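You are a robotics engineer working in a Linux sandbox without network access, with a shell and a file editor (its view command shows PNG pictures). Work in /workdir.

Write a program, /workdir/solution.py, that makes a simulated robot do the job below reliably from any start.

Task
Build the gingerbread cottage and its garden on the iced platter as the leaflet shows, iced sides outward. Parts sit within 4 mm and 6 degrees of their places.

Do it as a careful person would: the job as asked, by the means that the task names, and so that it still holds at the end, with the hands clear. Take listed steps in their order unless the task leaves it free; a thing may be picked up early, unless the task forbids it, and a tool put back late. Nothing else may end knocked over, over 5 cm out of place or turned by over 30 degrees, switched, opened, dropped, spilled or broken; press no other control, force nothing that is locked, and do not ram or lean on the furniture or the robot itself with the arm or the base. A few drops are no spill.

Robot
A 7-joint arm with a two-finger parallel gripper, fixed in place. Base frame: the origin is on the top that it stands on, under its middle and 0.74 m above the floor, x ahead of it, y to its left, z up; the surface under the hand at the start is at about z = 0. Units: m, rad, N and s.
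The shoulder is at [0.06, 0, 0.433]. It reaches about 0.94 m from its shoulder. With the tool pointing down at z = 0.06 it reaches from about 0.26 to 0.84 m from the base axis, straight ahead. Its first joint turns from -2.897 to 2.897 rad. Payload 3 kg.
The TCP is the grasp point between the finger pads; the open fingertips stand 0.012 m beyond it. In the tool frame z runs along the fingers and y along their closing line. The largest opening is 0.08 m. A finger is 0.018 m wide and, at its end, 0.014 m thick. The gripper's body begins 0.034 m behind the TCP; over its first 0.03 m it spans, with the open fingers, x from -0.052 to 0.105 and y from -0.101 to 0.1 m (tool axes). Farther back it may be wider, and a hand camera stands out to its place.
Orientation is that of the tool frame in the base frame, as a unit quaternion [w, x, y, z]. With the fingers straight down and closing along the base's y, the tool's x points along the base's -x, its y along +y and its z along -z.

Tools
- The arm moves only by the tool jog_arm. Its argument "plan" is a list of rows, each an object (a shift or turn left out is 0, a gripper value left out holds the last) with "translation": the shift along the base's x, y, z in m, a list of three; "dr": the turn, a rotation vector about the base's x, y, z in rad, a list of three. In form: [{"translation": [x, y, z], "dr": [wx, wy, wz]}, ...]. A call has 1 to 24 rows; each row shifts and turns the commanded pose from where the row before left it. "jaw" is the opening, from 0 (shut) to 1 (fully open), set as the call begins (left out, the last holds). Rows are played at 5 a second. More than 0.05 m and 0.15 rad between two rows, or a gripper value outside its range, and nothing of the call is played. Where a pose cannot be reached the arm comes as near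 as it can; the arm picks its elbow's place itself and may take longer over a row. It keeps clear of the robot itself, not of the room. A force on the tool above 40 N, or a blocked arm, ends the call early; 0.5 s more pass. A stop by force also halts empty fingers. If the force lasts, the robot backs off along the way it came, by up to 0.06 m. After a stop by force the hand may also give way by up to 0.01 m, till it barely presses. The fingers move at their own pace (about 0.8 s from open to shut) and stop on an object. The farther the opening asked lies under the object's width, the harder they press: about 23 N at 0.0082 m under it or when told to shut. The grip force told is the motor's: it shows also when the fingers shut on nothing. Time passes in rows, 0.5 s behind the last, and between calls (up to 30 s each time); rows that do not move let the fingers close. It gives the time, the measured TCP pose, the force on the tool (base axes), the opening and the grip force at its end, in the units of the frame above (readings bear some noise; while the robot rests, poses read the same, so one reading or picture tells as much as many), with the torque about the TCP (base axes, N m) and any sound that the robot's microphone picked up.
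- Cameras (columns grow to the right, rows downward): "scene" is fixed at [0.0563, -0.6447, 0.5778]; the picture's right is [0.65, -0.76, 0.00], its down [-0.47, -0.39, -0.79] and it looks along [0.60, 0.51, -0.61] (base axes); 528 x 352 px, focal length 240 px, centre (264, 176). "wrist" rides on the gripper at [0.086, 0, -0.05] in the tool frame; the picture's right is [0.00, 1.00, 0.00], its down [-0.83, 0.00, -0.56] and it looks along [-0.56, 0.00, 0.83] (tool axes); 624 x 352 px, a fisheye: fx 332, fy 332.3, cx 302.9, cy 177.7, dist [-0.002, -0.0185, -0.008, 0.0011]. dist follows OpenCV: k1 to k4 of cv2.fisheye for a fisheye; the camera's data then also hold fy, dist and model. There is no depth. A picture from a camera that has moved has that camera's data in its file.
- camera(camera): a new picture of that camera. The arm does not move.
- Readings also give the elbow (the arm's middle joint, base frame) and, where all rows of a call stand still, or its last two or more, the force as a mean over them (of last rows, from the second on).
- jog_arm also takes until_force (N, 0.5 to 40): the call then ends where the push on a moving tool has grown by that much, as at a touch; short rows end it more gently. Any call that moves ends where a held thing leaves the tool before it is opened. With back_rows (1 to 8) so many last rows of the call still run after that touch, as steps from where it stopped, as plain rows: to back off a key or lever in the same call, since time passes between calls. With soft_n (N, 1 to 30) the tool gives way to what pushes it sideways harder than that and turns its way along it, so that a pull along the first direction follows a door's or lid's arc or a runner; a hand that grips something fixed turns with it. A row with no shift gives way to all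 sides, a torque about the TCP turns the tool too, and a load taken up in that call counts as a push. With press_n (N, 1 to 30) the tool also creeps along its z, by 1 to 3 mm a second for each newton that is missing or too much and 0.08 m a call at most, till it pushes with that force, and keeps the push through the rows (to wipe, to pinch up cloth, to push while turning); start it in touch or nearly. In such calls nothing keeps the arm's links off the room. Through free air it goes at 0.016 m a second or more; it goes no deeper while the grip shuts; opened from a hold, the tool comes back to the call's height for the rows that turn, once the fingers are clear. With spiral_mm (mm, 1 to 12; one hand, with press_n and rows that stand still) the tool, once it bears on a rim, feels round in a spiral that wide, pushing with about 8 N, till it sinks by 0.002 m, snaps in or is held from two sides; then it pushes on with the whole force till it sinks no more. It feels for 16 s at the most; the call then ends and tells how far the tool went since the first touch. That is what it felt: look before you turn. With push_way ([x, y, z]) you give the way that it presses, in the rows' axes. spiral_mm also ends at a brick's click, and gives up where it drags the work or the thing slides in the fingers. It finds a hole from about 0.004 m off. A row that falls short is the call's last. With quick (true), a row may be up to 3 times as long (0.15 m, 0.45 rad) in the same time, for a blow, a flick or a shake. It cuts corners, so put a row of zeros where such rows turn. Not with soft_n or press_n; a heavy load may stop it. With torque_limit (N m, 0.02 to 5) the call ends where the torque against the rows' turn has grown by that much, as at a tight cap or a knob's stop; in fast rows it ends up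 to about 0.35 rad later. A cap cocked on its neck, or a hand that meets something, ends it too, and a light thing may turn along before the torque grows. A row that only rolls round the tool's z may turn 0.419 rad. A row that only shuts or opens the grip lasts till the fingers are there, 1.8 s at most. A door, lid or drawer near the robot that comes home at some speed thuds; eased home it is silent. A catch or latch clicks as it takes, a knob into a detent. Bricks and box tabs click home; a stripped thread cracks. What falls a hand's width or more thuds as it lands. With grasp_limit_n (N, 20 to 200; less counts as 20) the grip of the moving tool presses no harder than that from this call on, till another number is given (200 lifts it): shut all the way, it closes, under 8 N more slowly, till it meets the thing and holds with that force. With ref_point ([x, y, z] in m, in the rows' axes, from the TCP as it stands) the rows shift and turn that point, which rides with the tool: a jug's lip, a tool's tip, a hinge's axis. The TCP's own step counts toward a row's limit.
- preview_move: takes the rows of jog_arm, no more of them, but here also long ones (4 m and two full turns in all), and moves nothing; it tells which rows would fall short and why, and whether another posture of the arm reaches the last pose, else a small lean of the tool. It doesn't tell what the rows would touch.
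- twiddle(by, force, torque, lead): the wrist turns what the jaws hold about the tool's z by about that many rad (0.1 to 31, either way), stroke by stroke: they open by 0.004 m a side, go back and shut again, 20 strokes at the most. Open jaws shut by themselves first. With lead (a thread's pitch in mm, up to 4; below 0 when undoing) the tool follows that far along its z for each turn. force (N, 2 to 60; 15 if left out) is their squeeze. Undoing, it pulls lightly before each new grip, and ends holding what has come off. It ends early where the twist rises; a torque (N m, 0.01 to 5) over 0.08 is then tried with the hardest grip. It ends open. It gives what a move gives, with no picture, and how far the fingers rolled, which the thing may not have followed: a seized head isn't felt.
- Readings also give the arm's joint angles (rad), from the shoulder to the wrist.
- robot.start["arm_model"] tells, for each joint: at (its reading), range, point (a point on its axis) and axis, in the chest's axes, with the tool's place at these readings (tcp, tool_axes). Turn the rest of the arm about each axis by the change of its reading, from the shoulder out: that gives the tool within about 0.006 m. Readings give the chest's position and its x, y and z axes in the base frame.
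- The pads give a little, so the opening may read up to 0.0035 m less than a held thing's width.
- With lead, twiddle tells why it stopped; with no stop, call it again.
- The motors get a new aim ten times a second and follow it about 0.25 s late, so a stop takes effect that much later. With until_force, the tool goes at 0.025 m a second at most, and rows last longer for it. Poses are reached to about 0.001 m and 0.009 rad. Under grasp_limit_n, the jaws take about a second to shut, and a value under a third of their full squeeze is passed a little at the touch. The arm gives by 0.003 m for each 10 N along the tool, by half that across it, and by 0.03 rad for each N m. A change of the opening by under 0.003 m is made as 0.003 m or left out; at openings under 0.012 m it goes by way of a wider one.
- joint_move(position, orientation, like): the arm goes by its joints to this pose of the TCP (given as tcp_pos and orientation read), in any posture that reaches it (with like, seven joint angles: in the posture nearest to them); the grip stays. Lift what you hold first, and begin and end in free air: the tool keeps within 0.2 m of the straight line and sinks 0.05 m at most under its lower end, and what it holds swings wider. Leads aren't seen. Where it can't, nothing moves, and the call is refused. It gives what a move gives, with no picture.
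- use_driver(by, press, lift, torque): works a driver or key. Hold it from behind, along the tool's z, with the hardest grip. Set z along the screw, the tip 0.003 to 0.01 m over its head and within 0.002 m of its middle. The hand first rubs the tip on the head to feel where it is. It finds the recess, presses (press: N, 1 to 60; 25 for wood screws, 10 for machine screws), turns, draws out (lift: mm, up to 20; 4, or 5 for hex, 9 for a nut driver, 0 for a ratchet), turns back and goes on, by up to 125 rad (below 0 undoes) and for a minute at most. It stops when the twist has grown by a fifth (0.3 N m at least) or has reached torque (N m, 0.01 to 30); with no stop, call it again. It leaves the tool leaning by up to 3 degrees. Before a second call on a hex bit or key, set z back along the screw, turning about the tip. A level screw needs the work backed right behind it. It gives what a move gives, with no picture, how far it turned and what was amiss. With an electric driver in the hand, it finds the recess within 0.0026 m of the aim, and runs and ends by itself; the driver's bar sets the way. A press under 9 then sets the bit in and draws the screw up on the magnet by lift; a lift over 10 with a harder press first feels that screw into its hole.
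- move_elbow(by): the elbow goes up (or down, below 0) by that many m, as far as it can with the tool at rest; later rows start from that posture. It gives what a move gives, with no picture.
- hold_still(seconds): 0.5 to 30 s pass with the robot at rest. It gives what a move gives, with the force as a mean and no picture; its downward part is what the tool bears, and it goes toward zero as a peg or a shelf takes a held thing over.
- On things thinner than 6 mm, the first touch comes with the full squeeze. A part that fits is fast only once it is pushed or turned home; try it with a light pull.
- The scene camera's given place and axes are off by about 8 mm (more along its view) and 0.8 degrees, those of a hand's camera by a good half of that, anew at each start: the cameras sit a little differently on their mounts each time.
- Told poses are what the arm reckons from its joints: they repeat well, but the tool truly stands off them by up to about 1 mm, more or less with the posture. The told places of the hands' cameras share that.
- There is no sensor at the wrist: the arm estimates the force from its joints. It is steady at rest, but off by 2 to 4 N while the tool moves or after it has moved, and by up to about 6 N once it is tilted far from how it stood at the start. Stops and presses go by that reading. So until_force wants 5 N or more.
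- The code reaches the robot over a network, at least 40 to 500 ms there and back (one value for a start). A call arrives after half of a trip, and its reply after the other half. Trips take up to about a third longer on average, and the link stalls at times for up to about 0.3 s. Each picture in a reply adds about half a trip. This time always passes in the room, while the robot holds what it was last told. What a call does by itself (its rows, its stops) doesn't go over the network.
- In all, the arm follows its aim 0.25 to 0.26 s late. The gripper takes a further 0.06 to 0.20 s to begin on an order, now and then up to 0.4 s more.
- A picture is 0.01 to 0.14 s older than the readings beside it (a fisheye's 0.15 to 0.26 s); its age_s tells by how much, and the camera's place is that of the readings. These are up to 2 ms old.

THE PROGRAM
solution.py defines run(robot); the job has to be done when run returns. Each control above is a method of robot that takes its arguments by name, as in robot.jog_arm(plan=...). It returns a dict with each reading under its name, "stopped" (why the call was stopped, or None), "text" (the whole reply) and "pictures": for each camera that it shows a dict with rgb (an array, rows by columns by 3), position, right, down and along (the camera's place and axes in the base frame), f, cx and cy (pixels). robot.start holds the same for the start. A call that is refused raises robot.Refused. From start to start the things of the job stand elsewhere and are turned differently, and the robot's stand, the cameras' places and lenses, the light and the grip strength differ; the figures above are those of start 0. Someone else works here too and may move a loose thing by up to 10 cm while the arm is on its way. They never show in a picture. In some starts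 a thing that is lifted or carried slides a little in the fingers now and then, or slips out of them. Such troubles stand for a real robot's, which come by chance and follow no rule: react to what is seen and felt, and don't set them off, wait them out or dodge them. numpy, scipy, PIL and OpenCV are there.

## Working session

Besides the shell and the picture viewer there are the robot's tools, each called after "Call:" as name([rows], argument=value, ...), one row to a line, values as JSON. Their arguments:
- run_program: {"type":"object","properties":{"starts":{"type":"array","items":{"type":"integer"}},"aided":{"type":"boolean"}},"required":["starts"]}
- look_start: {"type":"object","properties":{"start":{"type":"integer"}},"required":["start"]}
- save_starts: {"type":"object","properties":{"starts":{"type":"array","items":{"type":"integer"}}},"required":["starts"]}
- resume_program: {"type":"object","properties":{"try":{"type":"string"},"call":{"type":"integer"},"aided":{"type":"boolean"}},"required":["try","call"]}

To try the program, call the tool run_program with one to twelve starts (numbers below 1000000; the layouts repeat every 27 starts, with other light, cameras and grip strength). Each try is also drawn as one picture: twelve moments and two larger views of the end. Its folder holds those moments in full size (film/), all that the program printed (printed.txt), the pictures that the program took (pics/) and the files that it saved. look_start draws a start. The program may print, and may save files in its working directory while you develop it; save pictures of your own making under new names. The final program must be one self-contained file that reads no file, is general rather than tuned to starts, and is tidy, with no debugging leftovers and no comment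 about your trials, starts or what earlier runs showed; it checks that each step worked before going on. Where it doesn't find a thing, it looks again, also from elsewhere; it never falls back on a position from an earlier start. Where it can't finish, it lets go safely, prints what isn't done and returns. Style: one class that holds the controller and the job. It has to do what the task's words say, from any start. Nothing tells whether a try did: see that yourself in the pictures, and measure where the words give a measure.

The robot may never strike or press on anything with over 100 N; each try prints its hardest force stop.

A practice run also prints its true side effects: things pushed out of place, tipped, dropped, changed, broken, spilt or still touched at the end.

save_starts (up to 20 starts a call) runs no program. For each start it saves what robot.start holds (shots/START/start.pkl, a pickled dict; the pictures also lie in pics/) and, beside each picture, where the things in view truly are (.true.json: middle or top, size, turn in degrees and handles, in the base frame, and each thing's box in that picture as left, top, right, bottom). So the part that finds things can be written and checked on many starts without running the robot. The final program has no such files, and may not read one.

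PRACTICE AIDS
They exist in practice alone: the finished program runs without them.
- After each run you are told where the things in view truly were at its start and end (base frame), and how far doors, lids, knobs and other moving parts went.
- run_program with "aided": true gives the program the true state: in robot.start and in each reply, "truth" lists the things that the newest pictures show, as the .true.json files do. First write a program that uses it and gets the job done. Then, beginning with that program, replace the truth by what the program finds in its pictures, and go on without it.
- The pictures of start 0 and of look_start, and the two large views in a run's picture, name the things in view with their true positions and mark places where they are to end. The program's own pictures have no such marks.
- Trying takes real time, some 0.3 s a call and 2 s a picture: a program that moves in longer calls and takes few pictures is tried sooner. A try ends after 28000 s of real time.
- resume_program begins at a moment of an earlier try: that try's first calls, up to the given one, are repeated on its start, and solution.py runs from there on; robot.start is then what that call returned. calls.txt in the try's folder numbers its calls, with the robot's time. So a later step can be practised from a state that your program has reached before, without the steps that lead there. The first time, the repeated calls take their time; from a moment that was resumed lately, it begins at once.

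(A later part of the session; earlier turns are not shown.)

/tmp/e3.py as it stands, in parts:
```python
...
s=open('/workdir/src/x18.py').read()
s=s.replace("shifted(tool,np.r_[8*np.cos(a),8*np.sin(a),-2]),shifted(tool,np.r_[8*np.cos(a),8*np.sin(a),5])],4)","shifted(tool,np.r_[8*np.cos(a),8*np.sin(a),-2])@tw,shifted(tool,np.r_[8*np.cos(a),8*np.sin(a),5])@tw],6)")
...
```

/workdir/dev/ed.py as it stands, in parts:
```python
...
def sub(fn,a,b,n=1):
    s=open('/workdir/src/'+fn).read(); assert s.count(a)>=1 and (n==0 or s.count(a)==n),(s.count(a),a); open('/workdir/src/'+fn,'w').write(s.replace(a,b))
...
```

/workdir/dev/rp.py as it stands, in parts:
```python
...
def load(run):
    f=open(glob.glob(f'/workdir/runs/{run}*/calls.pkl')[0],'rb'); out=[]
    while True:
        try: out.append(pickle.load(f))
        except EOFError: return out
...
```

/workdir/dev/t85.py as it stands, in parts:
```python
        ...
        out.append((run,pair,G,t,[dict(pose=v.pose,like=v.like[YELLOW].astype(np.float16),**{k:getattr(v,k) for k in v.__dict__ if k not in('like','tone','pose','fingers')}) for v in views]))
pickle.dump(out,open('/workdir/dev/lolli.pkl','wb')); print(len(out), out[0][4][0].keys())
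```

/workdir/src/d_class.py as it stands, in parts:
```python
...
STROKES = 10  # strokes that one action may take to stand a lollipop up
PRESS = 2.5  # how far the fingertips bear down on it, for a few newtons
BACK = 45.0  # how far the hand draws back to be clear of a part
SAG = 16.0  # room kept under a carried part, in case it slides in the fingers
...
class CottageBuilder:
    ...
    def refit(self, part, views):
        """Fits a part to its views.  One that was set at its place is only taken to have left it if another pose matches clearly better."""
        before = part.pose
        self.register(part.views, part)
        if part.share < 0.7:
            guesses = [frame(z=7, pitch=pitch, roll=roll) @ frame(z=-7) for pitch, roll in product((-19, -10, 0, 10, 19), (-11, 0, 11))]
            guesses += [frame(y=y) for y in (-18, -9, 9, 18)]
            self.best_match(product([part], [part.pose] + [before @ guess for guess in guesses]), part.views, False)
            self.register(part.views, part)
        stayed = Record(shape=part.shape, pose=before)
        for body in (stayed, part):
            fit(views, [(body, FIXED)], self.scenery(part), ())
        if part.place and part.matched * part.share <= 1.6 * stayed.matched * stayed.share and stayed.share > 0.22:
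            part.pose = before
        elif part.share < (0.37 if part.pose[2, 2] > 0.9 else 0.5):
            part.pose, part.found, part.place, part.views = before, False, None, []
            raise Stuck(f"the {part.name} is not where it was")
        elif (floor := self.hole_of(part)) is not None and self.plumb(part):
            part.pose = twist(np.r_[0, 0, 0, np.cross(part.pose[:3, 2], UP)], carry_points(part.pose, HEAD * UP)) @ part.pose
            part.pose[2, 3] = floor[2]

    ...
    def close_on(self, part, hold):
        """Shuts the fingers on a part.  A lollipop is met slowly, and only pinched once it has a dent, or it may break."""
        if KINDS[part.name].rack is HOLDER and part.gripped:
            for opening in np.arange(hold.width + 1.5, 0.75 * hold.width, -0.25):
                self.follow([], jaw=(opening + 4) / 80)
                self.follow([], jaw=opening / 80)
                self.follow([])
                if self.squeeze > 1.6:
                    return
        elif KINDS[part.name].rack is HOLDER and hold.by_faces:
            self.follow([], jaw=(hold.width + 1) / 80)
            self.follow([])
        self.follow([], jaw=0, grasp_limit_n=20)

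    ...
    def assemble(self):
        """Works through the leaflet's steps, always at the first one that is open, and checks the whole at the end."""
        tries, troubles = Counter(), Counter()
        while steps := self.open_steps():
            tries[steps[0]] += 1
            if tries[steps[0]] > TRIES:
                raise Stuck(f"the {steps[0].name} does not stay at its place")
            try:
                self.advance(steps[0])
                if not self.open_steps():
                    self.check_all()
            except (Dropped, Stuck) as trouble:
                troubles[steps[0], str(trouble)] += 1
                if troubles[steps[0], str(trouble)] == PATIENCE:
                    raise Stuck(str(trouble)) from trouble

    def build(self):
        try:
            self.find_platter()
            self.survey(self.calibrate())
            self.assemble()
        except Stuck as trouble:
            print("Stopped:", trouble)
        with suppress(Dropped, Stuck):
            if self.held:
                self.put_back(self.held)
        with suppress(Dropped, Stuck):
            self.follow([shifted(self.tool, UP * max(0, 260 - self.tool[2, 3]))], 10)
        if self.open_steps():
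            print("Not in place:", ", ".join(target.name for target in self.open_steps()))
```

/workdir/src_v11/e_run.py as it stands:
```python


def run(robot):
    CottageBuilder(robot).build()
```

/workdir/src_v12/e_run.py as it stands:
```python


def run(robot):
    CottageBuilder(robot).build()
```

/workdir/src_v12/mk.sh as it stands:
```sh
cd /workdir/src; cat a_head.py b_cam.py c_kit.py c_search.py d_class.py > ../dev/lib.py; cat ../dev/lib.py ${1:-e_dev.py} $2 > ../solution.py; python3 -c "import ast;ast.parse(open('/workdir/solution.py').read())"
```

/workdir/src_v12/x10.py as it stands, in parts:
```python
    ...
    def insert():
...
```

```bash
cd /workdir; sed -n '/release \[ 59.9/,$p' runs/060_start311/log.txt | cut -c1-170 | head -40; python3 - <<'E'
import pickle
for d,a,b in (('060_start400',381,421),('060_start311',140,214)):
    f=open(f'/workdir/runs/{d}/calls.pkl','rb'); i=0; out=[]
    while True:
        try: n,k,r=pickle.load(f)
        except Exception: break
        if a<=i<=b and n=='jog_arm' and isinstance(r,dict): out.append(f"{k.get('jaw',-1)*80:.1f}>{r['opening']*1000:.1f}/{r['gripper_force']}")
        i+=1
    print(d,' '.join(out))
E
```

```text
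[218 412]  release [ 59.9  74.6  23.7   0.1  -0.  179.9] arm [-1.2  0.3 -0.1] 385 0.82 true [61. 76. 58.] y-89.0 t3
[235 444]  meas yellow lollipop [60.5 76.6 24.3 12.  -5.   8.1] d [  -0.7   -2.     0.6   -7.5  -18.  -170.7] 10 0.06 arm [ 0.1 -0.4 -0.2] true [59. 70. 56.] y-83.0 t10
[240 454]  meas yellow lollipop [  60.5   76.9   24.4    6.6   20.7 -175.1] d [  0.    0.2   0.    0.2  -1.9 175.4] 10 0.06 arm [ 0.3 -0.1 -0. ] true [59. 70. 56.] y-83.0
[244 461]  meas yellow lollipop [60.5 76.8 24.3 13.1 -4.1  3.7] d [   0.     0.1    0.     0.3    0.6 -179.9] 10 0.06 arm [ 0.3  0.2 -0.1] true [59. 70. 56.] y-83.0 t10
[248 468]  meas yellow lollipop [  60.5   76.8   24.3    6.4   20.1 -175.1] d [  0.   -0.    0.   -0.1   0.1 180. ] 10 0.06 arm [ 0.4  0.1 -0.2] true [59. 70. 56.] y-83.0
[252 475]  meas yellow lollipop [60.5 76.8 24.3 13.1 -4.2  4. ] d [  -0.    -0.     0.     0.    -0.1 -179.7] 10 0.06 arm [ 0.2  0.2 -0.1] true [59. 70. 56.] y-83.0 t10
[256 482]  meas yellow lollipop [60.5 76.8 24.3 13.2 -4.3  3.8] d [ 0.   0.   0.   0.  -0.1 -0.2] 10 0.06 arm [ 0.2  0.2 -0.1] true [59. 70. 56.] y-83.0 t10
[260 489]  meas yellow lollipop [60.5 76.8 24.3 13.  -4.3  3.8] d [-0.  -0.   0.  -0.2  0.  -0. ] 10 0.06 arm [ 0.6  0.2 -0.2] true [59. 70. 56.] y-83.0 t10
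[264 496]  meas yellow lollipop [  60.5   76.8   24.3    6.4   20.  -174.8] d [  -0.     0.     0.    -0.1    0.1 -179.8] 10 0.06 arm [0.4 0.1 0. ] true [59. 70. 56.] y-8
[268 504]  meas yellow lollipop [60.5 76.8 24.3 13.1 -4.2  3.6] d [ -0.   -0.    0.    0.1   0.1 179.6] 10 0.06 arm [ 0.3  0.3 -0.2] true [59. 70. 56.] y-83.0 t10
[272 511]  meas yellow lollipop [60.5 76.8 24.3 13.2 -4.2  3.4] d [ 0.   0.   0.   0.  -0.  -0.1] 10 0.06 arm [ 0.3  0.2 -0. ] true [59. 70. 56.] y-83.0 t10
[276 518]  meas yellow lollipop [60.5 76.8 24.3 13.1 -4.3  3.6] d [ 0.  -0.   0.  -0.  -0.   0.2] 10 0.06 arm [0.4 0.2 0.1] true [59. 70. 56.] y-83.0 t10
[290 543]  meas yellow lollipop [  60.6   76.6   24.3    7.2   18.6 -174.7] d [   0.    -0.2    0.     0.5   -1.5 -179.3] 10 0.06 arm [ 0.4 -0.6 -0.2] true [59. 70. 56.] 
[292 547]  meas yellow lollipop [  60.5   76.8   24.3    6.5   20.1 -174.7] d [ 0.  -0.2  0.  -1.  -0.4 -0.3] 10 0.06 arm [0.4 0.1 0.1] true [59. 70. 56.] y-83.0 t10
[296 554]  meas yellow lollipop [  60.5   76.8   24.3    6.4   20.2 -174.9] d [ 0.  -0.   0.  -0.  -0.1 -0.2] 10 0.06 arm [ 0.1  0.  -0. ] true [59. 70. 56.] y-83.0 t10
[300 561]  meas yellow lollipop [  60.5   76.8   24.3    6.4   20.2 -174.8] d [ 0.   0.   0.   0.  -0.   0.1] 10 0.06 arm [ 0.3  0.2 -0.2] true [59. 70. 56.] y-83.0 t10
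[304 568]  meas yellow lollipop [  60.5   76.8   24.4    6.5   20.3 -174.7] d [-0.  -0.   0.  -0.1  0.1  0.1] 10 0.06 arm [ 0.3  0.1 -0.1] true [59. 70. 56.] y-83.0 t10
[308 576]  meas yellow lollipop [60.5 76.8 24.3 13.1 -4.2  3.8] d [  0.    0.    0.   -0.   -0.2 179.8] 10 0.06 arm [ 0.4 -0.  -0.3] true [59. 70. 56.] y-83.0 t10
[312 583]  meas yellow lollipop [  60.5   76.8   24.3    6.3   20.  -175.3] d [ -0.   -0.    0.    0.1   0.1 179.7] 10 0.06 arm [ 0.2  0.3 -0.1] true [59. 70. 56.] y-83.0
[316 590]  meas yellow lollipop [60.5 76.8 24.3 13.2 -4.2  4.1] d [  -0.    -0.     0.    -0.1   -0.3 -179.3] 10 0.06 arm [ 0.3  0.1 -0.1] true [59. 70. 56.] y-83.0 t10
[320 597]  meas yellow lollipop [60.5 76.8 24.4 13.2 -4.3  3.7] d [ 0.   0.   0.   0.  -0.1 -0.5] 10 0.06 arm [0.5 0.2 0.1] true [59. 70. 56.] y-83.0 t10
[324 604]  meas yellow lollipop [  60.5   76.8   24.3    6.5   20.  -174.6] d [  -0.    -0.     0.    -0.2   -0.3 -179.5] 10 0.06 arm [ 0.4 -0.1  0. ] true [59. 70. 56.] 
[328 612]  meas yellow lollipop [60.3 76.8 24.3 13.2 -3.1  4.3] d [   0.2   -0.     0.     1.8   -0.4 -179.9] 10 0.06 arm [0.4 0.1 0.1] true [60. 70. 56.] y-83.0 t10
[342 637]  meas yellow lollipop [60.4 76.7 24.3 12.8 -3.2  5. ] d [-0.  -0.1  0.  -0.5 -0.   0.7] 10 0.06 arm [ 0.4 -0.2 -0.2] true [60. 70. 56.] y-83.0 t10
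[344 640]  meas yellow lollipop [  60.3   76.8   24.3    4.1   20.6 -174.3] d [ -0.1   0.1   0.    0.7  -1.1 179.4] 10 0.06 arm [ 0.2  0.  -0.3] true [60. 70. 56.] y-83.0
[348 648]  meas yellow lollipop [  60.3   76.8   24.3    4.2   20.4 -174. ] d [ 0.   0.   0.   0.1 -0.   0.3] 10 0.06 arm [ 0.4 -0.   0. ] true [60. 70. 56.] y-83.0 t10
[352 655]  meas yellow lollipop [  60.3   76.8   24.3    4.    20.5 -174.3] d [ 0.  -0.   0.  -0.1 -0.1 -0.4] 10 0.06 arm [ 0.5  0.  -0.1] true [60. 70. 56.] y-83.0 t10
[356 662]  meas yellow lollipop [60.1 76.9 24.4 14.  -1.3  3.9] d [  0.2  -0.1   0.   -1.8   1.  179.3] 10 0.06 arm [ 0.4  0.1 -0. ] true [60. 70. 56.] y-83.0 t10
[360 669]  meas yellow lollipop [60.2 76.9 24.4 13.8 -1.6  4.2] d [ 0.  -0.   0.  -0.2 -0.2  0.3] 10 0.06 arm [ 0.5 -0.  -0.1] true [60. 70. 56.] y-83.0 t10
[364 676]  meas yellow lollipop [60.1 76.9 24.4 14.  -1.3  4.5] d [-0.1  0.   0.   0.2  0.4  0.2] 10 0.06 arm [ 0.5  0.1 -0.2] true [60. 70. 56.] y-83.0 t10
[368 684]  meas yellow lollipop [  60.1   76.9   24.4    1.9   21.5 -173.4] d [  -0.     0.     0.    -0.2    0.3 -179.2] 10 0.06 arm [0.3 0.1 0. ] true [60. 70. 56.] y-8
[372 691]  meas yellow lollipop [59.6 76.8 24.3 13.6  1.9  6.6] d [   0.5    0.1    0.     5.1    0.7 -178.9] 10 0.06 arm [0.4 0.  0.1] true [62. 70. 56.] y-84.0 t9
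[376 698]  meas yellow lollipop [  59.7   76.8   24.3   -2.7   20.5 -172.6] d [  0.   -0.    0.   -0.2   0.  179.5] 10 0.06 arm [ 0.6  0.1 -0.1] true [62. 70. 56.] y-84.0
[380 705]  meas yellow lollipop [  59.7   76.8   24.3   -2.9   20.8 -173.6] d [ 0.  -0.   0.  -0.1 -0.  -1. ] 10 0.06 arm [ 0.4 -0.1 -0.2] true [62. 70. 56.] y-84.0 t9
[394 731]  meas yellow lollipop [59.7 76.7 24.3 13.   1.1  7.2] d [  -0.1    0.1    0.    -0.8    1.1 -177.9] 10 0.06 arm [0.2 0.2 0. ] true [62. 70. 56.] y-84.0 t9
[398 740]  meas yellow lollipop [59.7 76.8 24.3 13.7  1.6  5.7] d [-0.   0.2  0.   0.7  0.3 -1.5] 10 0.06 arm [ 0.5  0.3 -0.1] true [62. 70. 56.] y-84.0 t9
[402 747]  meas yellow lollipop [59.8 76.9 24.4 14.   0.7  5.9] d [ 0.1  0.1  0.   0.3 -0.9  0.3] 10 0.06 arm [ 0.2  0.  -0. ] true [62. 70. 56.] y-84.0 t10
[406 754]  meas yellow lollipop [59.8 76.9 24.4 13.9  0.8  6.5] d [-0.  -0.   0.  -0.1  0.1  0.6] 10 0.06 arm [0.3 0.1 0. ] true [62. 70. 56.] y-84.0 t10
[410 761]  meas yellow lollipop [  59.8   76.9   24.4   -0.6   21.3 -172.7] d [  0.1   0.    0.   -0.7  -0.2 179.5] 10 0.06 arm [ 0.3  0.1 -0. ] true [61. 70. 56.] y-84.0
[414 768]  meas yellow lollipop [  59.8   76.9   24.4   -1.1   21.3 -173.2] d [ 0.   0.   0.   0.  -0.2 -0.5] 10 0.06 arm [ 0.3 -0.1 -0.1] true [62. 70. 56.] y-84.0 t10
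060_start400 -80.0>24.8/0.0 -80.0>24.8/0.1 -80.0>24.8/0.0 43.1>43.2/0.2 -80.0>43.2/0.1 -80.0>43.2/0.0 30.6>31.2/0.0 26.6>27.2/0.1 -80.0>27.2/0.0 30.4>30.0/0.0 26.4>26.0/0.0 -80.0>26.0/0.0 30.1>30.0/0.0 26.1>26.0/0.0 -80.0>26.0/0.0 29.9>30.0/0.1 25.9>26.0/0.1 -80.0>26.0/0.0 29.6>30.0/0.0 25.6>26.0/0.0 -80.0>26.0/0.0 29.4>28.8/0.0 25.4>25.2/0.8 -80.0>25.2/0.7 29.1>29.2/0.1 25.1>25.2/0.0 -80.0>25.2/0.0 28.9>29.2/0.0 24.9>25.2/0.0 -80.0>25.2/0.0 28.6>28.4/0.1 24.6>24.4/0.0 -80.0>24.4/0.1 28.4>28.4/0.0 24.4>24.4/0.1 -80.0>24.4/0.0
060_start311 34.1>34.0/0.0 -80.0>34.0/0.1 -80.0>34.0/0.1 30.6>30.9/0.1 26.6>27.0/0.0 -80.0>27.0/0.1 30.4>30.0/0.1 26.4>26.0/0.1 -80.0>26.0/0.0 30.1>30.0/0.1 26.1>26.0/0.0 -80.0>26.0/0.1 29.9>30.0/0.1 25.9>26.0/0.0 -80.0>26.0/0.0 29.6>30.0/0.0 25.6>26.0/0.1 -80.0>26.0/0.0 29.4>29.0/0.0 25.4>25.3/1.1 -80.0>25.3/0.9 29.1>29.3/0.0 25.1>24.9/0.0 -80.0>24.9/0.0 28.9>28.8/0.0 24.9>24.9/0.0 -80.0>24.9/0.1 28.6>28.8/0.1 24.6>24.9/0.1 -80.0>24.9/0.2 28.4>28.8/0.0 24.4>24.9/0.0 -80.0>24.9/0.1 28.1>27.9/0.0 24.1>23.9/0.1 -80.0>23.9/0.0 27.9>27.9/0.0 23.9>23.9/0.1 -80.0>23.9/0.1 27.6>27.9/0.0 23.6>23.9/0.1 -80.0>23.9/0.0 27.4>26.9/0.1 23.4>23.0/0.3 -80.0>23.0/0.6 27.1>27.0/0.1 23.1>23.1/0.3 -80.0>23.1/0.1 26.9>27.2/0.1 22.9>23.1/0.3 -80.0>23.1/0.0 26.6>27.2/0.0 22.6>22.7/0.0 -80.0>22.7/0.1 26.4>26.7/0.0 22.4>22.7/0.0 -80.0>22.7/0.0 26.1>25.8/0.1 22.1>21.7/0.2 -80.0>21.7/0.0 25.9>25.8/0.0 21.9>21.8/0.6 -80.0>21.8/0.0 25.6>25.8/0.0 21.6>21.8/0.1 -80.0>21.8/0.1 25.4>25.8/0.2 21.4>21.8/0.1 -80.0>21.8/0.1 25.1>24.8/0.2 21.1>21.1/1.5 -80.0>21.1/1.7 -80.0>21.1/1.1 -80.0>21.1/1.4 -80.0>21.1/1.4
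```

```bash
cd /workdir; cp -r src src_v13; python3 - <<'E'
import sys; sys.path.insert(0,'/workdir/dev')
from ed import *
sub('d_class.py','if self.squeeze > 1.6:','if self.squeeze > PINCH:')
sub('d_class.py','BACK = 45.0 ','PINCH = 2.5  # the least squeeze (N) that carries a lollipop\nBACK = 45.0 ')
sub('d_class.py','PRESS = 2.5  # how far the fingertips bear down on it, for a few newtons','PRESS = 2.5  # how far the fingertips bear down on it then, for a few newtons')
sub('d_class.py','            except (Dropped, Stuck) as trouble:','            except (Dropped, Stuck, ValueError) as trouble:  # ValueError: a fit had nothing to go on')
sub('d_class.py','''        except Stuck as trouble:
            print("Stopped:"''','''        except (Stuck, ValueError) as trouble:
            print("Stopped:"''')
sub('d_class.py','''"""Fits a part to its views.  One that was set at its place is only taken to have left it if another pose matches clearly better."""''','''"""Fits a part to its views.  One that was set at its place has only left it if another pose matches clearly better."""''')
E
sh src/mk.sh e_run.py; cp solution.py final_candidate_1.txt; wc solution.py; awk '{ if (length>135) print FILENAME": "FNR": "length }' solution.py; grep -n -E "print\(|open\(|truth|pickle|time\." solution.py; python3 -c "
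import importlib.util as u; s=u.spec_from_file_location('s','/workdir/solution.py'); m=u.module_from_spec(s); s.loader.exec_module(m); print('ok', m.run)"; grep -n "#" solution.py | cut -c1-150 | head -60
```

```text
 1636 11004 90125 solution.py
solution.py: 352: 145
solution.py: 425: 142
solution.py: 730: 145
solution.py: 732: 149
solution.py: 947: 137
solution.py: 1226: 136
solution.py: 1256: 136
solution.py: 1323: 137
1625:            print("Stopped:", trouble)
1632:            print("Not in place:", ", ".join(target.name for target in self.open_steps()))
ok <function run at 0x7fc83c60b880>
74:# ---------------------------------------------------------------- shapes
191:HEAD, TOP = 55.0, 68.0  # from a lollipop's tip to the middle and to the top of its head
192:RIM, PLAY = 12.0, 1.0  # how high its hole holds it, and how much wider that is than its stick
226:FINGERTIP = 12.0  # how far the fingers reach beyond the TCP
227:PAD_GIVE = 3.0  # by how much the opening reads under the width of what is held
245:# ---------------------------------------------------------------- pictures
429:# ---------------------------------------------------------------- the kit and the leaflet's steps
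556:# ---------------------------------------------------------------- searching
736:# ---------------------------------------------------------------- the controller and the job
748:TRIES = 24  # actions that one step of the leaflet may take
749:PATIENCE = 6  # how often the same trouble may come up in one step
750:STROKES = 10  # strokes that one action may take to stand a lollipop up
751:PRESS = 2.5  # how far the fingertips bear down on it then, for a few newtons
752:PINCH = 2.5  # the least squeeze (N) that carries a lollipop
753:BACK = 45.0  # how far the hand draws back to be clear of a part
754:SAG = 16.0  # room kept under a carried part, in case it slides in the fingers
755:COMFORT = 520.0  # distance from the shoulder's axis at which the hand turns most freely
766:        self.mount = np.eye(4)  # the hand camera's true pose in its told frame
767:        self.offset = np.zeros(3)  # from the tool's told place to where the camera's told place puts it
768:        self.arm_error = np.eye(4)  # takes the told pose of the tool to its true one, hereabouts
784:    # ------------------------------------------------------------ the arm's geometry
822:    # ------------------------------------------------------------ keeping clear
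864:    # ------------------------------------------------------------ moving
906:        if distance < 1.5 and angle < 0.8:  # the joints' own play is not worth chasing in full
971:    # ------------------------------------------------------------ looking
1274:    # ------------------------------------------------------------ picking and placing
1431:        if KINDS[part.name].colour == DOUGH and not hold.by_faces:  # it stays as short as the grip has made it
1540:    # ------------------------------------------------------------ the job
1614:            except (Dropped, Stuck, ValueError) as trouble:  # ValueError: a fit had nothing to go on
```

Call:
run_program(starts=[1000,1001,1003,1005,1008,1009,1012,1016,1019,1022])

```text
start 1000: the program ran to its end; ended at 1227 s after 560 calls; force stops 0; side effects: none; picture: runs/061_start1000/film.png
truly, at the start (base frame, m): gingerbread door gable middle [0.415, 0.05, 0.071], turned 90.0 degrees; gingerbread heart gable middle [0.335, 0.05, 0.071], turned 90.0 degrees; gingerbread wall middle [0.42, 0.585, 0.045], turned 90.0 degrees; gingerbread wall middle [0.5, 0.585, 0.045], turned 90.0 degrees; gingerbread roof middle [0.5, 0.05, 0.053], turned 90.0 degrees; gingerbread roof middle [0.58, 0.05, 0.053], turned 90.0 degrees; striped candy stick middle [0.585, 0.335, 0.027], turned 179.0 degrees; forked gingerbread tree middle [0.335, 0.545, 0.056], turned 90.0 degrees; arched gingerbread tree middle [0.335, 0.65, 0.056], turned 90.0 degrees; gingerbread fence middle [0.58, 0.545, 0.031], turned 90.0 degrees; gingerbread fence middle [0.58, 0.65, 0.031], turned 90.0 degrees; yellow flower lollipop middle [0.42, 0.695, 0.046], turned 90.0 degrees; pink flower lollipop middle [0.5,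 0.695, 0.046], turned 90.0 degrees; gingerbread cottage leaflet middle [0.156, 0.447, 0.133], turned 89.0 degrees; yellow t-shirt middle [-0.058, 0.495, 0.032], its own corners (two of the hem, then the upper outer ends) [[0.003, 0.498, 0.002], [-0.051, 0.492, 0.001], [-0.092, 0.596, 0.001], [-0.008, 0.417, 0.001]], the middle of its top edge [-0.141, 0.504, 0.003], 19% lying open
truly, at the end (base frame, m): gingerbread door gable middle [0.434, 0.29, 0.083], turned 90.0 degrees; gingerbread heart gable middle [0.357, 0.29, 0.083], turned -90.0 degrees; gingerbread wall middle [0.396, 0.33, 0.057], turned -180.0 degrees; gingerbread wall middle [0.396, 0.251, 0.057], turned 0.0 degrees; gingerbread roof middle [0.396, 0.258, 0.115], turned 0.0 degrees; gingerbread roof middle [0.396, 0.322, 0.115], turned -180.0 degrees; striped candy stick middle [0.395, 0.29, 0.149], turned -90.0 degrees; forked gingerbread tree middle [0.379, 0.436, 0.068], turned 90.0 degrees; arched gingerbread tree middle [0.379, 0.435, 0.068], turned 0.0 degrees; gingerbread fence middle [0.492, 0.341, 0.043], turned -90.0 degrees; gingerbread fence middle [0.494, 0.24, 0.043], turned 90.0 degrees; yellow flower lollipop middle [0.48, 0.412, 0.058], turned 91.0 degrees; pink flower lollipop middle [0.461, 0.452, 0.058], turned -90.0 degrees; iced platter middle [0.42, 0.335, 0.025], turned 90.0 degrees; green pastry board middle [0.46, 0.335, 0.014], turned 90.0 degrees; gingerbread cottage leaflet middle [0.156, 0.447, 0.133], turned 89.0 degrees

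start 1001: the program ran to its end; ended at 1132 s after 502 calls; force stops 0; side effects: none; picture: runs/061_start1001/film.png
truly, at the start (base frame, m): gingerbread door gable middle [0.515, -0.1, 0.071], turned 90.0 degrees; gingerbread heart gable middle [0.435, -0.1, 0.071], turned 90.0 degrees; gingerbread wall middle [0.52, 0.435, 0.045], turned 90.0 degrees; gingerbread wall middle [0.6, 0.435, 0.045], turned 90.0 degrees; gingerbread roof middle [0.6, -0.1, 0.053], turned 90.0 degrees; gingerbread roof middle [0.68, -0.1, 0.053], turned 90.0 degrees; striped candy stick middle [0.685, 0.185, 0.027], turned 179.0 degrees; forked gingerbread tree middle [0.435, 0.395, 0.056], turned 90.0 degrees; arched gingerbread tree middle [0.435, 0.5, 0.056], turned 90.0 degrees; gingerbread fence middle [0.68, 0.395, 0.031], turned 90.0 degrees; gingerbread fence middle [0.68, 0.5, 0.031], turned 90.0 degrees; yellow flower lollipop middle [0.52, 0.545, 0.046], turned 90.0 degrees; pink flower lollipop middle [0.6, 0.545, 0.046], turned 90.0 degrees; yellow t-shirt middle [0.042, 0.345, 0.032], its own corners (two of the hem, then the upper outer ends) [[0.103, 0.348, 0.002], [0.049, 0.342, 0.001], [0.008, 0.446, 0.001], [0.092, 0.267, 0.001]], the middle of its top edge [-0.041, 0.354, 0.003], 19% lying open; gingerbread cottage leaflet middle [0.252, 0.15, 0.133], turned 93.0 degrees; folded green t-shirt middle [0.055, 0.67, 0.031], turned -89.0 degrees
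truly, at the end (base frame, m): gingerbread door gable middle [0.533, 0.14, 0.083], turned 90.0 degrees; gingerbread heart gable middle [0.458, 0.14, 0.083], turned -90.0 degrees; gingerbread wall middle [0.496, 0.18, 0.057], turned -180.0 degrees; gingerbread wall middle [0.496, 0.1, 0.057], turned 1.0 degrees; gingerbread roof middle [0.496, 0.108, 0.115], turned 0.0 degrees; gingerbread roof middle [0.497, 0.172, 0.115], turned -180.0 degrees; striped candy stick middle [0.495, 0.14, 0.149], turned -90.0 degrees; forked gingerbread tree middle [0.48, 0.285, 0.068], turned -90.0 degrees; arched gingerbread tree middle [0.479, 0.285, 0.068], turned 0.0 degrees; gingerbread fence middle [0.593, 0.19, 0.043], turned -90.0 degrees; gingerbread fence middle [0.593, 0.09, 0.043], turned 90.0 degrees; yellow flower lollipop middle [0.58, 0.261, 0.058], turned 90.0 degrees; pink flower lollipop middle [0.56, 0.304, 0.058], turned 90.0 degrees; iced platter middle [0.52, 0.185, 0.025], turned 90.0 degrees; green pastry board middle [0.56, 0.185, 0.014], turned 90.0 degrees; gingerbread cottage leaflet middle [0.252, 0.15, 0.133], turned 93.0 degrees

start 1003: the program ran to its end; ended at 1062 s after 577 calls; force stops 0; side effects: none; picture: runs/061_start1003/film.png
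truly, at the start (base frame, m): gingerbread door gable middle [0.293, -0.294, 0.071], turned 45.0 degrees; gingerbread heart gable middle [0.237, -0.237, 0.071], turned 45.0 degrees; gingerbread wall middle [0.675, 0.081, 0.045], turned 45.0 degrees; gingerbread wall middle [0.732, 0.025, 0.045], turned 45.0 degrees; gingerbread roof middle [0.353, -0.354, 0.053], turned 45.0 degrees; gingerbread roof middle [0.41, -0.41, 0.053], turned 45.0 degrees; striped candy stick middle [0.615, -0.212, 0.027], turned 134.0 degrees; forked gingerbread tree middle [0.587, 0.113, 0.056], turned 45.0 degrees; arched gingerbread tree middle [0.661, 0.187, 0.056], turned 45.0 degrees; gingerbread fence middle [0.76, -0.06, 0.031], turned 45.0 degrees; gingerbread fence middle [0.834, 0.014, 0.031], turned 45.0 degrees; yellow flower lollipop middle [0.753, 0.159, 0.046], turned 45.0 degrees; pink flower lollipop middle [0.81, 0.102, 0.046], turned 45.0 degrees
truly, at the end (base frame, m): gingerbread door gable middle [0.476, -0.136, 0.083], turned 45.0 degrees; gingerbread heart gable middle [0.422, -0.082, 0.083], turned -135.0 degrees; gingerbread wall middle [0.477, -0.081, 0.057], turned 135.0 degrees; gingerbread wall middle [0.42, -0.136, 0.057], turned -45.0 degrees; gingerbread roof middle [0.427, -0.133, 0.115], turned -45.0 degrees; gingerbread roof middle [0.473, -0.088, 0.115], turned 135.0 degrees; striped candy stick middle [0.45, -0.11, 0.149], turned -135.0 degrees; forked gingerbread tree middle [0.541, 0.004, 0.068], turned 45.0 degrees; arched gingerbread tree middle [0.541, 0.004, 0.068], turned -45.0 degrees; gingerbread fence middle [0.554, -0.144, 0.043], turned -135.0 degrees; gingerbread fence middle [0.482, -0.214, 0.043], turned 45.0 degrees; yellow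 flower lollipop middle [0.593, -0.083, 0.058], turned 45.0 degrees; pink flower lollipop middle [0.61, -0.04, 0.058], turned 45.0 degrees; iced platter middle [0.498, -0.096, 0.025], turned 45.0 degrees; green pastry board middle [0.527, -0.124, 0.014], turned 45.0 degrees; gingerbread cottage leaflet middle [0.333, 0.111, 0.133], turned 45.0 degrees

start 1005: the program ran to its end; ended at 1426 s after 591 calls; force stops 0; side effects: none; picture: runs/061_start1005/film.png
truly, at the start (base frame, m): gingerbread door gable middle [0.293, -0.294, 0.071], turned 45.0 degrees; gingerbread heart gable middle [0.237, -0.237, 0.071], turned 45.0 degrees; gingerbread wall middle [0.675, 0.081, 0.045], turned 45.0 degrees; gingerbread wall middle [0.732, 0.025, 0.045], turned 45.0 degrees; gingerbread roof middle [0.353, -0.354, 0.053], turned 45.0 degrees; gingerbread roof middle [0.41, -0.41, 0.053], turned 45.0 degrees; striped candy stick middle [0.615, -0.212, 0.027], turned 134.0 degrees; forked gingerbread tree middle [0.587, 0.113, 0.056], turned 45.0 degrees; arched gingerbread tree middle [0.661, 0.187, 0.056], turned 45.0 degrees; gingerbread fence middle [0.76, -0.06, 0.031], turned 45.0 degrees; gingerbread fence middle [0.834, 0.014, 0.031], turned 45.0 degrees; yellow flower lollipop middle [0.753, 0.159, 0.046], turned 45.0 degrees; pink flower lollipop middle [0.81, 0.102, 0.046], turned 45.0 degrees; gingerbread cottage leaflet middle [0.342, 0.129, 0.133], turned 44.0 degrees; iced platter middle [0.498, -0.096, 0.025], turned 45.0 degrees; yellow t-shirt middle [0.274, 0.356, 0.032], its own corners (two of the hem, then the upper outer ends) [[0.319, 0.315, 0.002], [0.277, 0.349, 0.001], [0.321, 0.451, 0.001], [0.254, 0.265, 0.001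]], the middle of its top edge [0.221, 0.421, 0.003], 19% lying open
truly, at the end (base frame, m): gingerbread door gable middle [0.476, -0.137, 0.083], turned 45.0 degrees; gingerbread heart gable middle [0.423, -0.083, 0.083], turned -135.0 degrees; gingerbread wall middle [0.478, -0.081, 0.057], turned 135.0 degrees; gingerbread wall middle [0.422, -0.138, 0.057], turned -45.0 degrees; gingerbread roof middle [0.427, -0.132, 0.115], turned -45.0 degrees; gingerbread roof middle [0.472, -0.088, 0.115], turned 135.0 degrees; striped candy stick middle [0.45, -0.11, 0.149], turned -135.0 degrees; forked gingerbread tree middle [0.542, 0.003, 0.068], turned 45.0 degrees; arched gingerbread tree middle [0.541, 0.003, 0.068], turned 135.0 degrees; gingerbread fence middle [0.553, -0.144, 0.043], turned -135.0 degrees; gingerbread fence middle [0.482, -0.214, 0.043], turned 45.0 degrees; yellow flower lollipop middle [0.594, -0.086, 0.058], turned 45.0 degrees; pink flower lollipop middle [0.723, 0.044, 0.019], turned 140.0 degrees; iced platter middle [0.499, -0.096, 0.025], turned 45.0 degrees; green pastry board middle [0.527, -0.124, 0.014], turned 45.0 degrees; gingerbread cottage leaflet middle [0.342, 0.129, 0.133], turned 44.0 degrees
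Stopped: no grip takes the pink lollipop to its place
Not in place: pink lollipop

start 1008: the program ran to its end; ended at 1154 s after 577 calls; force stops 0; side effects: none; picture: runs/061_start1008/film.png
truly, at the start (base frame, m): gingerbread door gable middle [0.465, 0.0, 0.071], turned 90.0 degrees; gingerbread heart gable middle [0.385, 0.0, 0.071], turned 90.0 degrees; gingerbread wall middle [0.47, 0.535, 0.045], turned 90.0 degrees; gingerbread wall middle [0.55, 0.535, 0.045], turned 90.0 degrees; gingerbread roof middle [0.55, 0.0, 0.053], turned 90.0 degrees; gingerbread roof middle [0.63, 0.0, 0.053], turned 90.0 degrees; striped candy stick middle [0.635, 0.285, 0.027], turned 179.0 degrees; forked gingerbread tree middle [0.385, 0.495, 0.056], turned 90.0 degrees; arched gingerbread tree middle [0.385, 0.6, 0.056], turned 90.0 degrees; gingerbread fence middle [0.63, 0.495, 0.031], turned 90.0 degrees; gingerbread fence middle [0.63, 0.6, 0.031], turned 90.0 degrees; yellow flower lollipop middle [0.47, 0.645, 0.046], turned 90.0 degrees; pink flower lollipop middle [0.55, 0.645, 0.046], turned 90.0 degrees; gingerbread cottage leaflet middle [0.225, 0.223, 0.133], turned 91.0 degrees; iced platter middle [0.47, 0.285, 0.025], turned 90.0 degrees; green pastry board middle [0.51, 0.285, 0.014], turned 90.0 degrees
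truly, at the end (base frame, m): gingerbread door gable middle [0.483, 0.24, 0.083], turned 90.0 degrees; gingerbread heart gable middle [0.407, 0.241, 0.083], turned -90.0 degrees; gingerbread wall middle [0.445, 0.281, 0.057], turned 180.0 degrees; gingerbread wall middle [0.445, 0.2, 0.057], turned 0.0 degrees; gingerbread roof middle [0.447, 0.209, 0.115], turned 0.0 degrees; gingerbread roof middle [0.446, 0.272, 0.115], turned 180.0 degrees; striped candy stick middle [0.445, 0.241, 0.149], turned 90.0 degrees; forked gingerbread tree middle [0.43, 0.386, 0.068], turned -90.0 degrees; arched gingerbread tree middle [0.429, 0.386, 0.068], turned 180.0 degrees; gingerbread fence middle [0.543, 0.29, 0.043], turned -90.0 degrees; gingerbread fence middle [0.543, 0.19, 0.043], turned 89.0 degrees; yellow flower lollipop middle [0.528, 0.361, 0.058], turned -89.0 degrees; pink flower lollipop middle [0.508, 0.402, 0.058], turned -89.0 degrees; iced platter middle [0.47, 0.285, 0.025], turned 90.0 degrees; green pastry board middle [0.51, 0.285, 0.014], turned 90.0 degrees; gingerbread cottage leaflet middle [0.225, 0.223, 0.133], turned 91.0 degrees

start 1009: the program ran to its end; ended at 1112 s after 573 calls; force stops 0; side effects: none; picture: runs/061_start1009/film.png
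truly, at the start (base frame, m): gingerbread door gable middle [0.515, -0.05, 0.071], turned 90.0 degrees; gingerbread heart gable middle [0.435, -0.05, 0.071], turned 90.0 degrees; gingerbread wall middle [0.52, 0.485, 0.045], turned 90.0 degrees; gingerbread wall middle [0.6, 0.485, 0.045], turned 90.0 degrees; gingerbread roof middle [0.6, -0.05, 0.053], turned 90.0 degrees; gingerbread roof middle [0.68, -0.05, 0.053], turned 90.0 degrees; striped candy stick middle [0.685, 0.235, 0.027], turned 179.0 degrees; forked gingerbread tree middle [0.435, 0.445, 0.056], turned 90.0 degrees; arched gingerbread tree middle [0.435, 0.55, 0.056], turned 90.0 degrees; gingerbread fence middle [0.68, 0.445, 0.031], turned 90.0 degrees; gingerbread fence middle [0.68, 0.55, 0.031], turned 90.0 degrees; yellow flower lollipop middle [0.52, 0.595, 0.046], turned 90.0 degrees; pink flower lollipop middle [0.6, 0.595, 0.046], turned 90.0 degrees; iced platter middle [0.52, 0.235, 0.025], turned 90.0 degrees; green pastry board middle [0.56, 0.235, 0.014], turned 90.0 degrees; gingerbread cottage leaflet middle [0.261, 0.222, 0.133], turned 89.0 degrees
truly, at the end (base frame, m): gingerbread door gable middle [0.533, 0.191, 0.083], turned 90.0 degrees; gingerbread heart gable middle [0.457, 0.191, 0.083], turned -90.0 degrees; gingerbread wall middle [0.495, 0.231, 0.057], turned 179.0 degrees; gingerbread wall middle [0.494, 0.151, 0.057], turned 0.0 degrees; gingerbread roof middle [0.495, 0.159, 0.115], turned 0.0 degrees; gingerbread roof middle [0.497, 0.223, 0.115], turned 180.0 degrees; striped candy stick middle [0.495, 0.191, 0.149], turned -90.0 degrees; forked gingerbread tree middle [0.48, 0.335, 0.068], turned 89.0 degrees; arched gingerbread tree middle [0.48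, 0.336, 0.068], turned -1.0 degrees; gingerbread fence middle [0.593, 0.24, 0.043], turned -90.0 degrees; gingerbread fence middle [0.595, 0.14, 0.043], turned 90.0 degrees; yellow flower lollipop middle [0.578, 0.312, 0.058], turned -91.0 degrees; pink flower lollipop middle [0.561, 0.353, 0.058], turned -91.0 degrees; iced platter middle [0.52, 0.235, 0.025], turned 90.0 degrees; green pastry board middle [0.56, 0.235, 0.014], turned 90.0 degrees; gingerbread cottage leaflet middle [0.261, 0.222, 0.133], turned 89.0 degrees

start 1012: the program ran to its end; ended at 1056 s after 577 calls; force stops 0; side effects: none; picture: runs/061_start1012/film.png
truly, at the start (base frame, m): gingerbread door gable middle [0.515, -0.1, 0.071], turned 90.0 degrees; gingerbread heart gable middle [0.435, -0.1, 0.071], turned 90.0 degrees; gingerbread wall middle [0.52, 0.435, 0.045], turned 90.0 degrees; gingerbread wall middle [0.6, 0.435, 0.045], turned 90.0 degrees; gingerbread roof middle [0.6, -0.1, 0.053], turned 90.0 degrees; gingerbread roof middle [0.68, -0.1, 0.053], turned 90.0 degrees; striped candy stick middle [0.685, 0.185, 0.027], turned 179.0 degrees; forked gingerbread tree middle [0.435, 0.395, 0.056], turned 90.0 degrees; arched gingerbread tree middle [0.435, 0.5, 0.056], turned 90.0 degrees; gingerbread fence middle [0.68, 0.395, 0.031], turned 90.0 degrees; gingerbread fence middle [0.68, 0.5, 0.031], turned 90.0 degrees; yellow flower lollipop middle [0.52, 0.545, 0.046], turned 90.0 degrees; pink flower lollipop middle [0.6, 0.545, 0.046], turned 90.0 degrees; gingerbread cottage leaflet middle [0.264, 0.172, 0.133], turned 94.0 degrees; yellow t-shirt middle [0.042, 0.345, 0.032], its own corners (two of the hem, then the upper outer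 ends) [[0.103, 0.348, 0.002], [0.049, 0.342, 0.001], [0.008, 0.446, 0.001], [0.092, 0.267, 0.001]], the middle of its top edge [-0.041, 0.354, 0.003], 19% lying open; iced platter middle [0.52, 0.185, 0.025], turned 90.0 degrees
truly, at the end (base frame, m): gingerbread door gable middle [0.533, 0.14, 0.083], turned 90.0 degrees; gingerbread heart gable middle [0.457, 0.14, 0.083], turned -90.0 degrees; gingerbread wall middle [0.495, 0.18, 0.057], turned -180.0 degrees; gingerbread wall middle [0.495, 0.1, 0.057], turned 0.0 degrees; gingerbread roof middle [0.494, 0.108, 0.115], turned 0.0 degrees; gingerbread roof middle [0.495, 0.172, 0.115], turned -180.0 degrees; striped candy stick middle [0.495, 0.14, 0.149], turned 90.0 degrees; forked gingerbread tree middle [0.479, 0.286, 0.068], turned 90.0 degrees; arched gingerbread tree middle [0.479, 0.285, 0.068], turned 0.0 degrees; gingerbread fence middle [0.593, 0.191, 0.043], turned -90.0 degrees; gingerbread fence middle [0.594, 0.089, 0.043], turned 90.0 degrees; yellow flower lollipop middle [0.582, 0.261, 0.058], turned 91.0 degrees; pink flower lollipop middle [0.559, 0.303, 0.058], turned 90.0 degrees; iced platter middle [0.52, 0.185, 0.025], turned 90.0 degrees; green pastry board middle [0.56, 0.185, 0.014], turned 90.0 degrees; gingerbread cottage leaflet middle [0.264, 0.172, 0.133], turned 94.0 degrees

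start 1016: the program ran to its end; ended at 2953 s after 1612 calls; force stops 0; side effects: none; picture: runs/061_start1016/film.png
truly, at the start (base frame, m): gingerbread door gable middle [0.515, -0.05, 0.071], turned 90.0 degrees; gingerbread heart gable middle [0.435, -0.05, 0.071], turned 90.0 degrees; gingerbread wall middle [0.52, 0.485, 0.045], turned 90.0 degrees; gingerbread wall middle [0.6, 0.485, 0.045], turned 90.0 degrees; gingerbread roof middle [0.6, -0.05, 0.053], turned 90.0 degrees; gingerbread roof middle [0.68, -0.05, 0.053], turned 90.0 degrees; striped candy stick middle [0.685, 0.235, 0.027], turned 179.0 degrees; forked gingerbread tree middle [0.435, 0.445, 0.056], turned 90.0 degrees; arched gingerbread tree middle [0.435, 0.55, 0.056], turned 90.0 degrees; gingerbread fence middle [0.68, 0.445, 0.031], turned 90.0 degrees; gingerbread fence middle [0.68, 0.55, 0.031], turned 90.0 degrees; yellow flower lollipop middle [0.52, 0.595, 0.046], turned 90.0 degrees; pink flower lollipop middle [0.6, 0.595, 0.046], turned 90.0 degrees; iced platter middle [0.52, 0.235, 0.025], turned 90.0 degrees; green pastry board middle [0.56, 0.235, 0.014], turned 90.0 degrees; gingerbread cottage leaflet middle [0.271, 0.233, 0.133], turned 87.0 degrees
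truly, at the end (base frame, m): gingerbread door gable middle [0.532, 0.191, 0.083], turned 91.0 degrees; gingerbread heart gable middle [0.456, 0.19, 0.083], turned -89.0 degrees; gingerbread wall middle [0.494, 0.23, 0.057], turned -179.0 degrees; gingerbread wall middle [0.495, 0.151, 0.057], turned 1.0 degrees; gingerbread roof middle [0.495, 0.159, 0.115], turned 1.0 degrees; gingerbread roof middle [0.494, 0.223, 0.115], turned -179.0 degrees; striped candy stick middle [0.493, 0.191, 0.149], turned 91.0 degrees; forked gingerbread tree middle [0.477, 0.335, 0.068], turned -89.0 degrees; arched gingerbread tree middle [0.476, 0.335, 0.067], turned -180.0 degrees; gingerbread fence middle [0.591, 0.242, 0.043], turned -89.0 degrees; gingerbread fence middle [0.592, 0.142, 0.043], turned 90.0 degrees; yellow flower lollipop middle [0.576, 0.311, 0.058], turned 91.0 degrees; pink flower lollipop middle [0.557, 0.355, 0.058], turned -89.0 degrees; iced platter middle [0.519, 0.236, 0.025], turned 91.0 degrees; green pastry board middle [0.56, 0.235, 0.014], turned 90.0 degrees; gingerbread cottage leaflet middle [0.271, 0.233, 0.133], turned 87.0 degrees

start 1019: the program ran to its end; ended at 1207 s after 558 calls; force stops 0; side effects: none; picture: runs/061_start1019/film.png
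truly, at the start (base frame, m): gingerbread door gable middle [0.515, -0.1, 0.071], turned 90.0 degrees; gingerbread heart gable middle [0.435, -0.1, 0.071], turned 90.0 degrees; gingerbread wall middle [0.52, 0.435, 0.045], turned 90.0 degrees; gingerbread wall middle [0.6, 0.435, 0.045], turned 90.0 degrees; gingerbread roof middle [0.6, -0.1, 0.053], turned 90.0 degrees; gingerbread roof middle [0.68, -0.1, 0.053], turned 90.0 degrees; striped candy stick middle [0.685, 0.185, 0.027], turned 179.0 degrees; forked gingerbread tree middle [0.435, 0.395, 0.056], turned 90.0 degrees; arched gingerbread tree middle [0.435, 0.5, 0.056], turned 90.0 degrees; gingerbread fence middle [0.68, 0.395, 0.031], turned 90.0 degrees; gingerbread fence middle [0.68, 0.5, 0.031], turned 90.0 degrees; yellow flower lollipop middle [0.52, 0.545, 0.046], turned 90.0 degrees; pink flower lollipop middle [0.6, 0.545, 0.046], turned 90.0 degrees; iced platter middle [0.52, 0.185, 0.025], turned 90.0 degrees; green pastry board middle [0.56, 0.185, 0.014], turned 90.0 degrees; gingerbread cottage leaflet middle [0.24, 0.218, 0.133], turned 92.0 degrees
truly, at the end (base frame, m): gingerbread door gable middle [0.534, 0.14, 0.083], turned 90.0 degrees; gingerbread heart gable middle [0.458, 0.14, 0.083], turned -90.0 degrees; gingerbread wall middle [0.496, 0.18, 0.057], turned -180.0 degrees; gingerbread wall middle [0.496, 0.1, 0.057], turned 1.0 degrees; gingerbread roof middle [0.496, 0.108, 0.115], turned 0.0 degrees; gingerbread roof middle [0.496, 0.172, 0.115], turned -180.0 degrees; striped candy stick middle [0.495, 0.14, 0.149], turned 90.0 degrees; forked gingerbread tree middle [0.481, 0.286, 0.068], turned -90.0 degrees; arched gingerbread tree middle [0.481, 0.286, 0.068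], turned 180.0 degrees; gingerbread fence middle [0.593, 0.19, 0.043], turned -90.0 degrees; gingerbread fence middle [0.593, 0.09, 0.043], turned 90.0 degrees; yellow flower lollipop middle [0.583, 0.26, 0.058], turned 89.0 degrees; pink flower lollipop middle [0.56, 0.303, 0.058], turned 90.0 degrees; iced platter middle [0.52, 0.185, 0.025], turned 90.0 degrees; green pastry board middle [0.56, 0.185, 0.014], turned 90.0 degrees; gingerbread cottage leaflet middle [0.24, 0.218, 0.133], turned 92.0 degrees

start 1022: the program ran to its end; ended at 1271 s after 651 calls; force stops 0; side effects: none; picture: runs/061_start1022/film.png
truly, at the start (base frame, m): gingerbread door gable middle [0.465, -0.05, 0.071], turned 90.0 degrees; gingerbread heart gable middle [0.385, -0.05, 0.071], turned 90.0 degrees; gingerbread wall middle [0.47, 0.485, 0.045], turned 90.0 degrees; gingerbread wall middle [0.55, 0.485, 0.045], turned 90.0 degrees; gingerbread roof middle [0.55, -0.05, 0.053], turned 90.0 degrees; gingerbread roof middle [0.63, -0.05, 0.053], turned 90.0 degrees; striped candy stick middle [0.635, 0.235, 0.027], turned 179.0 degrees; forked gingerbread tree middle [0.385, 0.445, 0.056], turned 90.0 degrees; arched gingerbread tree middle [0.385, 0.55, 0.056], turned 90.0 degrees; gingerbread fence middle [0.63, 0.445, 0.031], turned 90.0 degrees; gingerbread fence middle [0.63, 0.55, 0.031], turned 90.0 degrees; yellow flower lollipop middle [0.47, 0.595, 0.046], turned 90.0 degrees; pink flower lollipop middle [0.55, 0.595, 0.046], turned 90.0 degrees; gingerbread cottage leaflet middle [0.222, 0.255, 0.133], turned 93.0 degrees; yellow t-shirt middle [-0.008, 0.395, 0.032], its own corners (two of the hem, then the upper outer ends) [[0.052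, 0.398, 0.002], [-0.001, 0.392, 0.001], [-0.042, 0.496, 0.001], [0.042, 0.317, 0.001]], the middle of its top edge [-0.091, 0.404, 0.003], 19% lying open; iced platter middle [0.47, 0.235, 0.025], turned 90.0 degrees
truly, at the end (base frame, m): gingerbread door gable middle [0.483, 0.19, 0.083], turned 90.0 degrees; gingerbread heart gable middle [0.407, 0.19, 0.083], turned -90.0 degrees; gingerbread wall middle [0.446, 0.231, 0.057], turned -180.0 degrees; gingerbread wall middle [0.446, 0.151, 0.057], turned 0.0 degrees; gingerbread roof middle [0.444, 0.158, 0.115], turned 0.0 degrees; gingerbread roof middle [0.446, 0.223, 0.115], turned 180.0 degrees; striped candy stick middle [0.446, 0.19, 0.149], turned 90.0 degrees; forked gingerbread tree middle [0.431, 0.335, 0.068], turned 90.0 degrees; arched gingerbread tree middle [0.431, 0.335, 0.068], turned -180.0 degrees; gingerbread fence middle [0.544, 0.241, 0.043], turned -90.0 degrees; gingerbread fence middle [0.543, 0.14, 0.043], turned 90.0 degrees; yellow flower lollipop middle [0.531, 0.31, 0.058], turned 90.0 degrees; pink flower lollipop middle [0.51, 0.353, 0.058], turned 90.0 degrees; iced platter middle [0.47, 0.235, 0.025], turned 90.0 degrees; green pastry board middle [0.51, 0.235, 0.014], turned 90.0 degrees; gingerbread cottage leaflet middle [0.222, 0.255, 0.133], turned 93.0 degrees
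```

```bash
cd /workdir; for d in runs/061_*; do echo $d $(cat $d/printed.txt | head -3); done
```

```text
runs/061_start1000
runs/061_start1001
runs/061_start1003
runs/061_start1005 Stopped: no grip takes the pink lollipop to its place Not in place: pink lollipop
runs/061_start1008
runs/061_start1009
runs/061_start1012
runs/061_start1016
runs/061_start1019
runs/061_start1022
```

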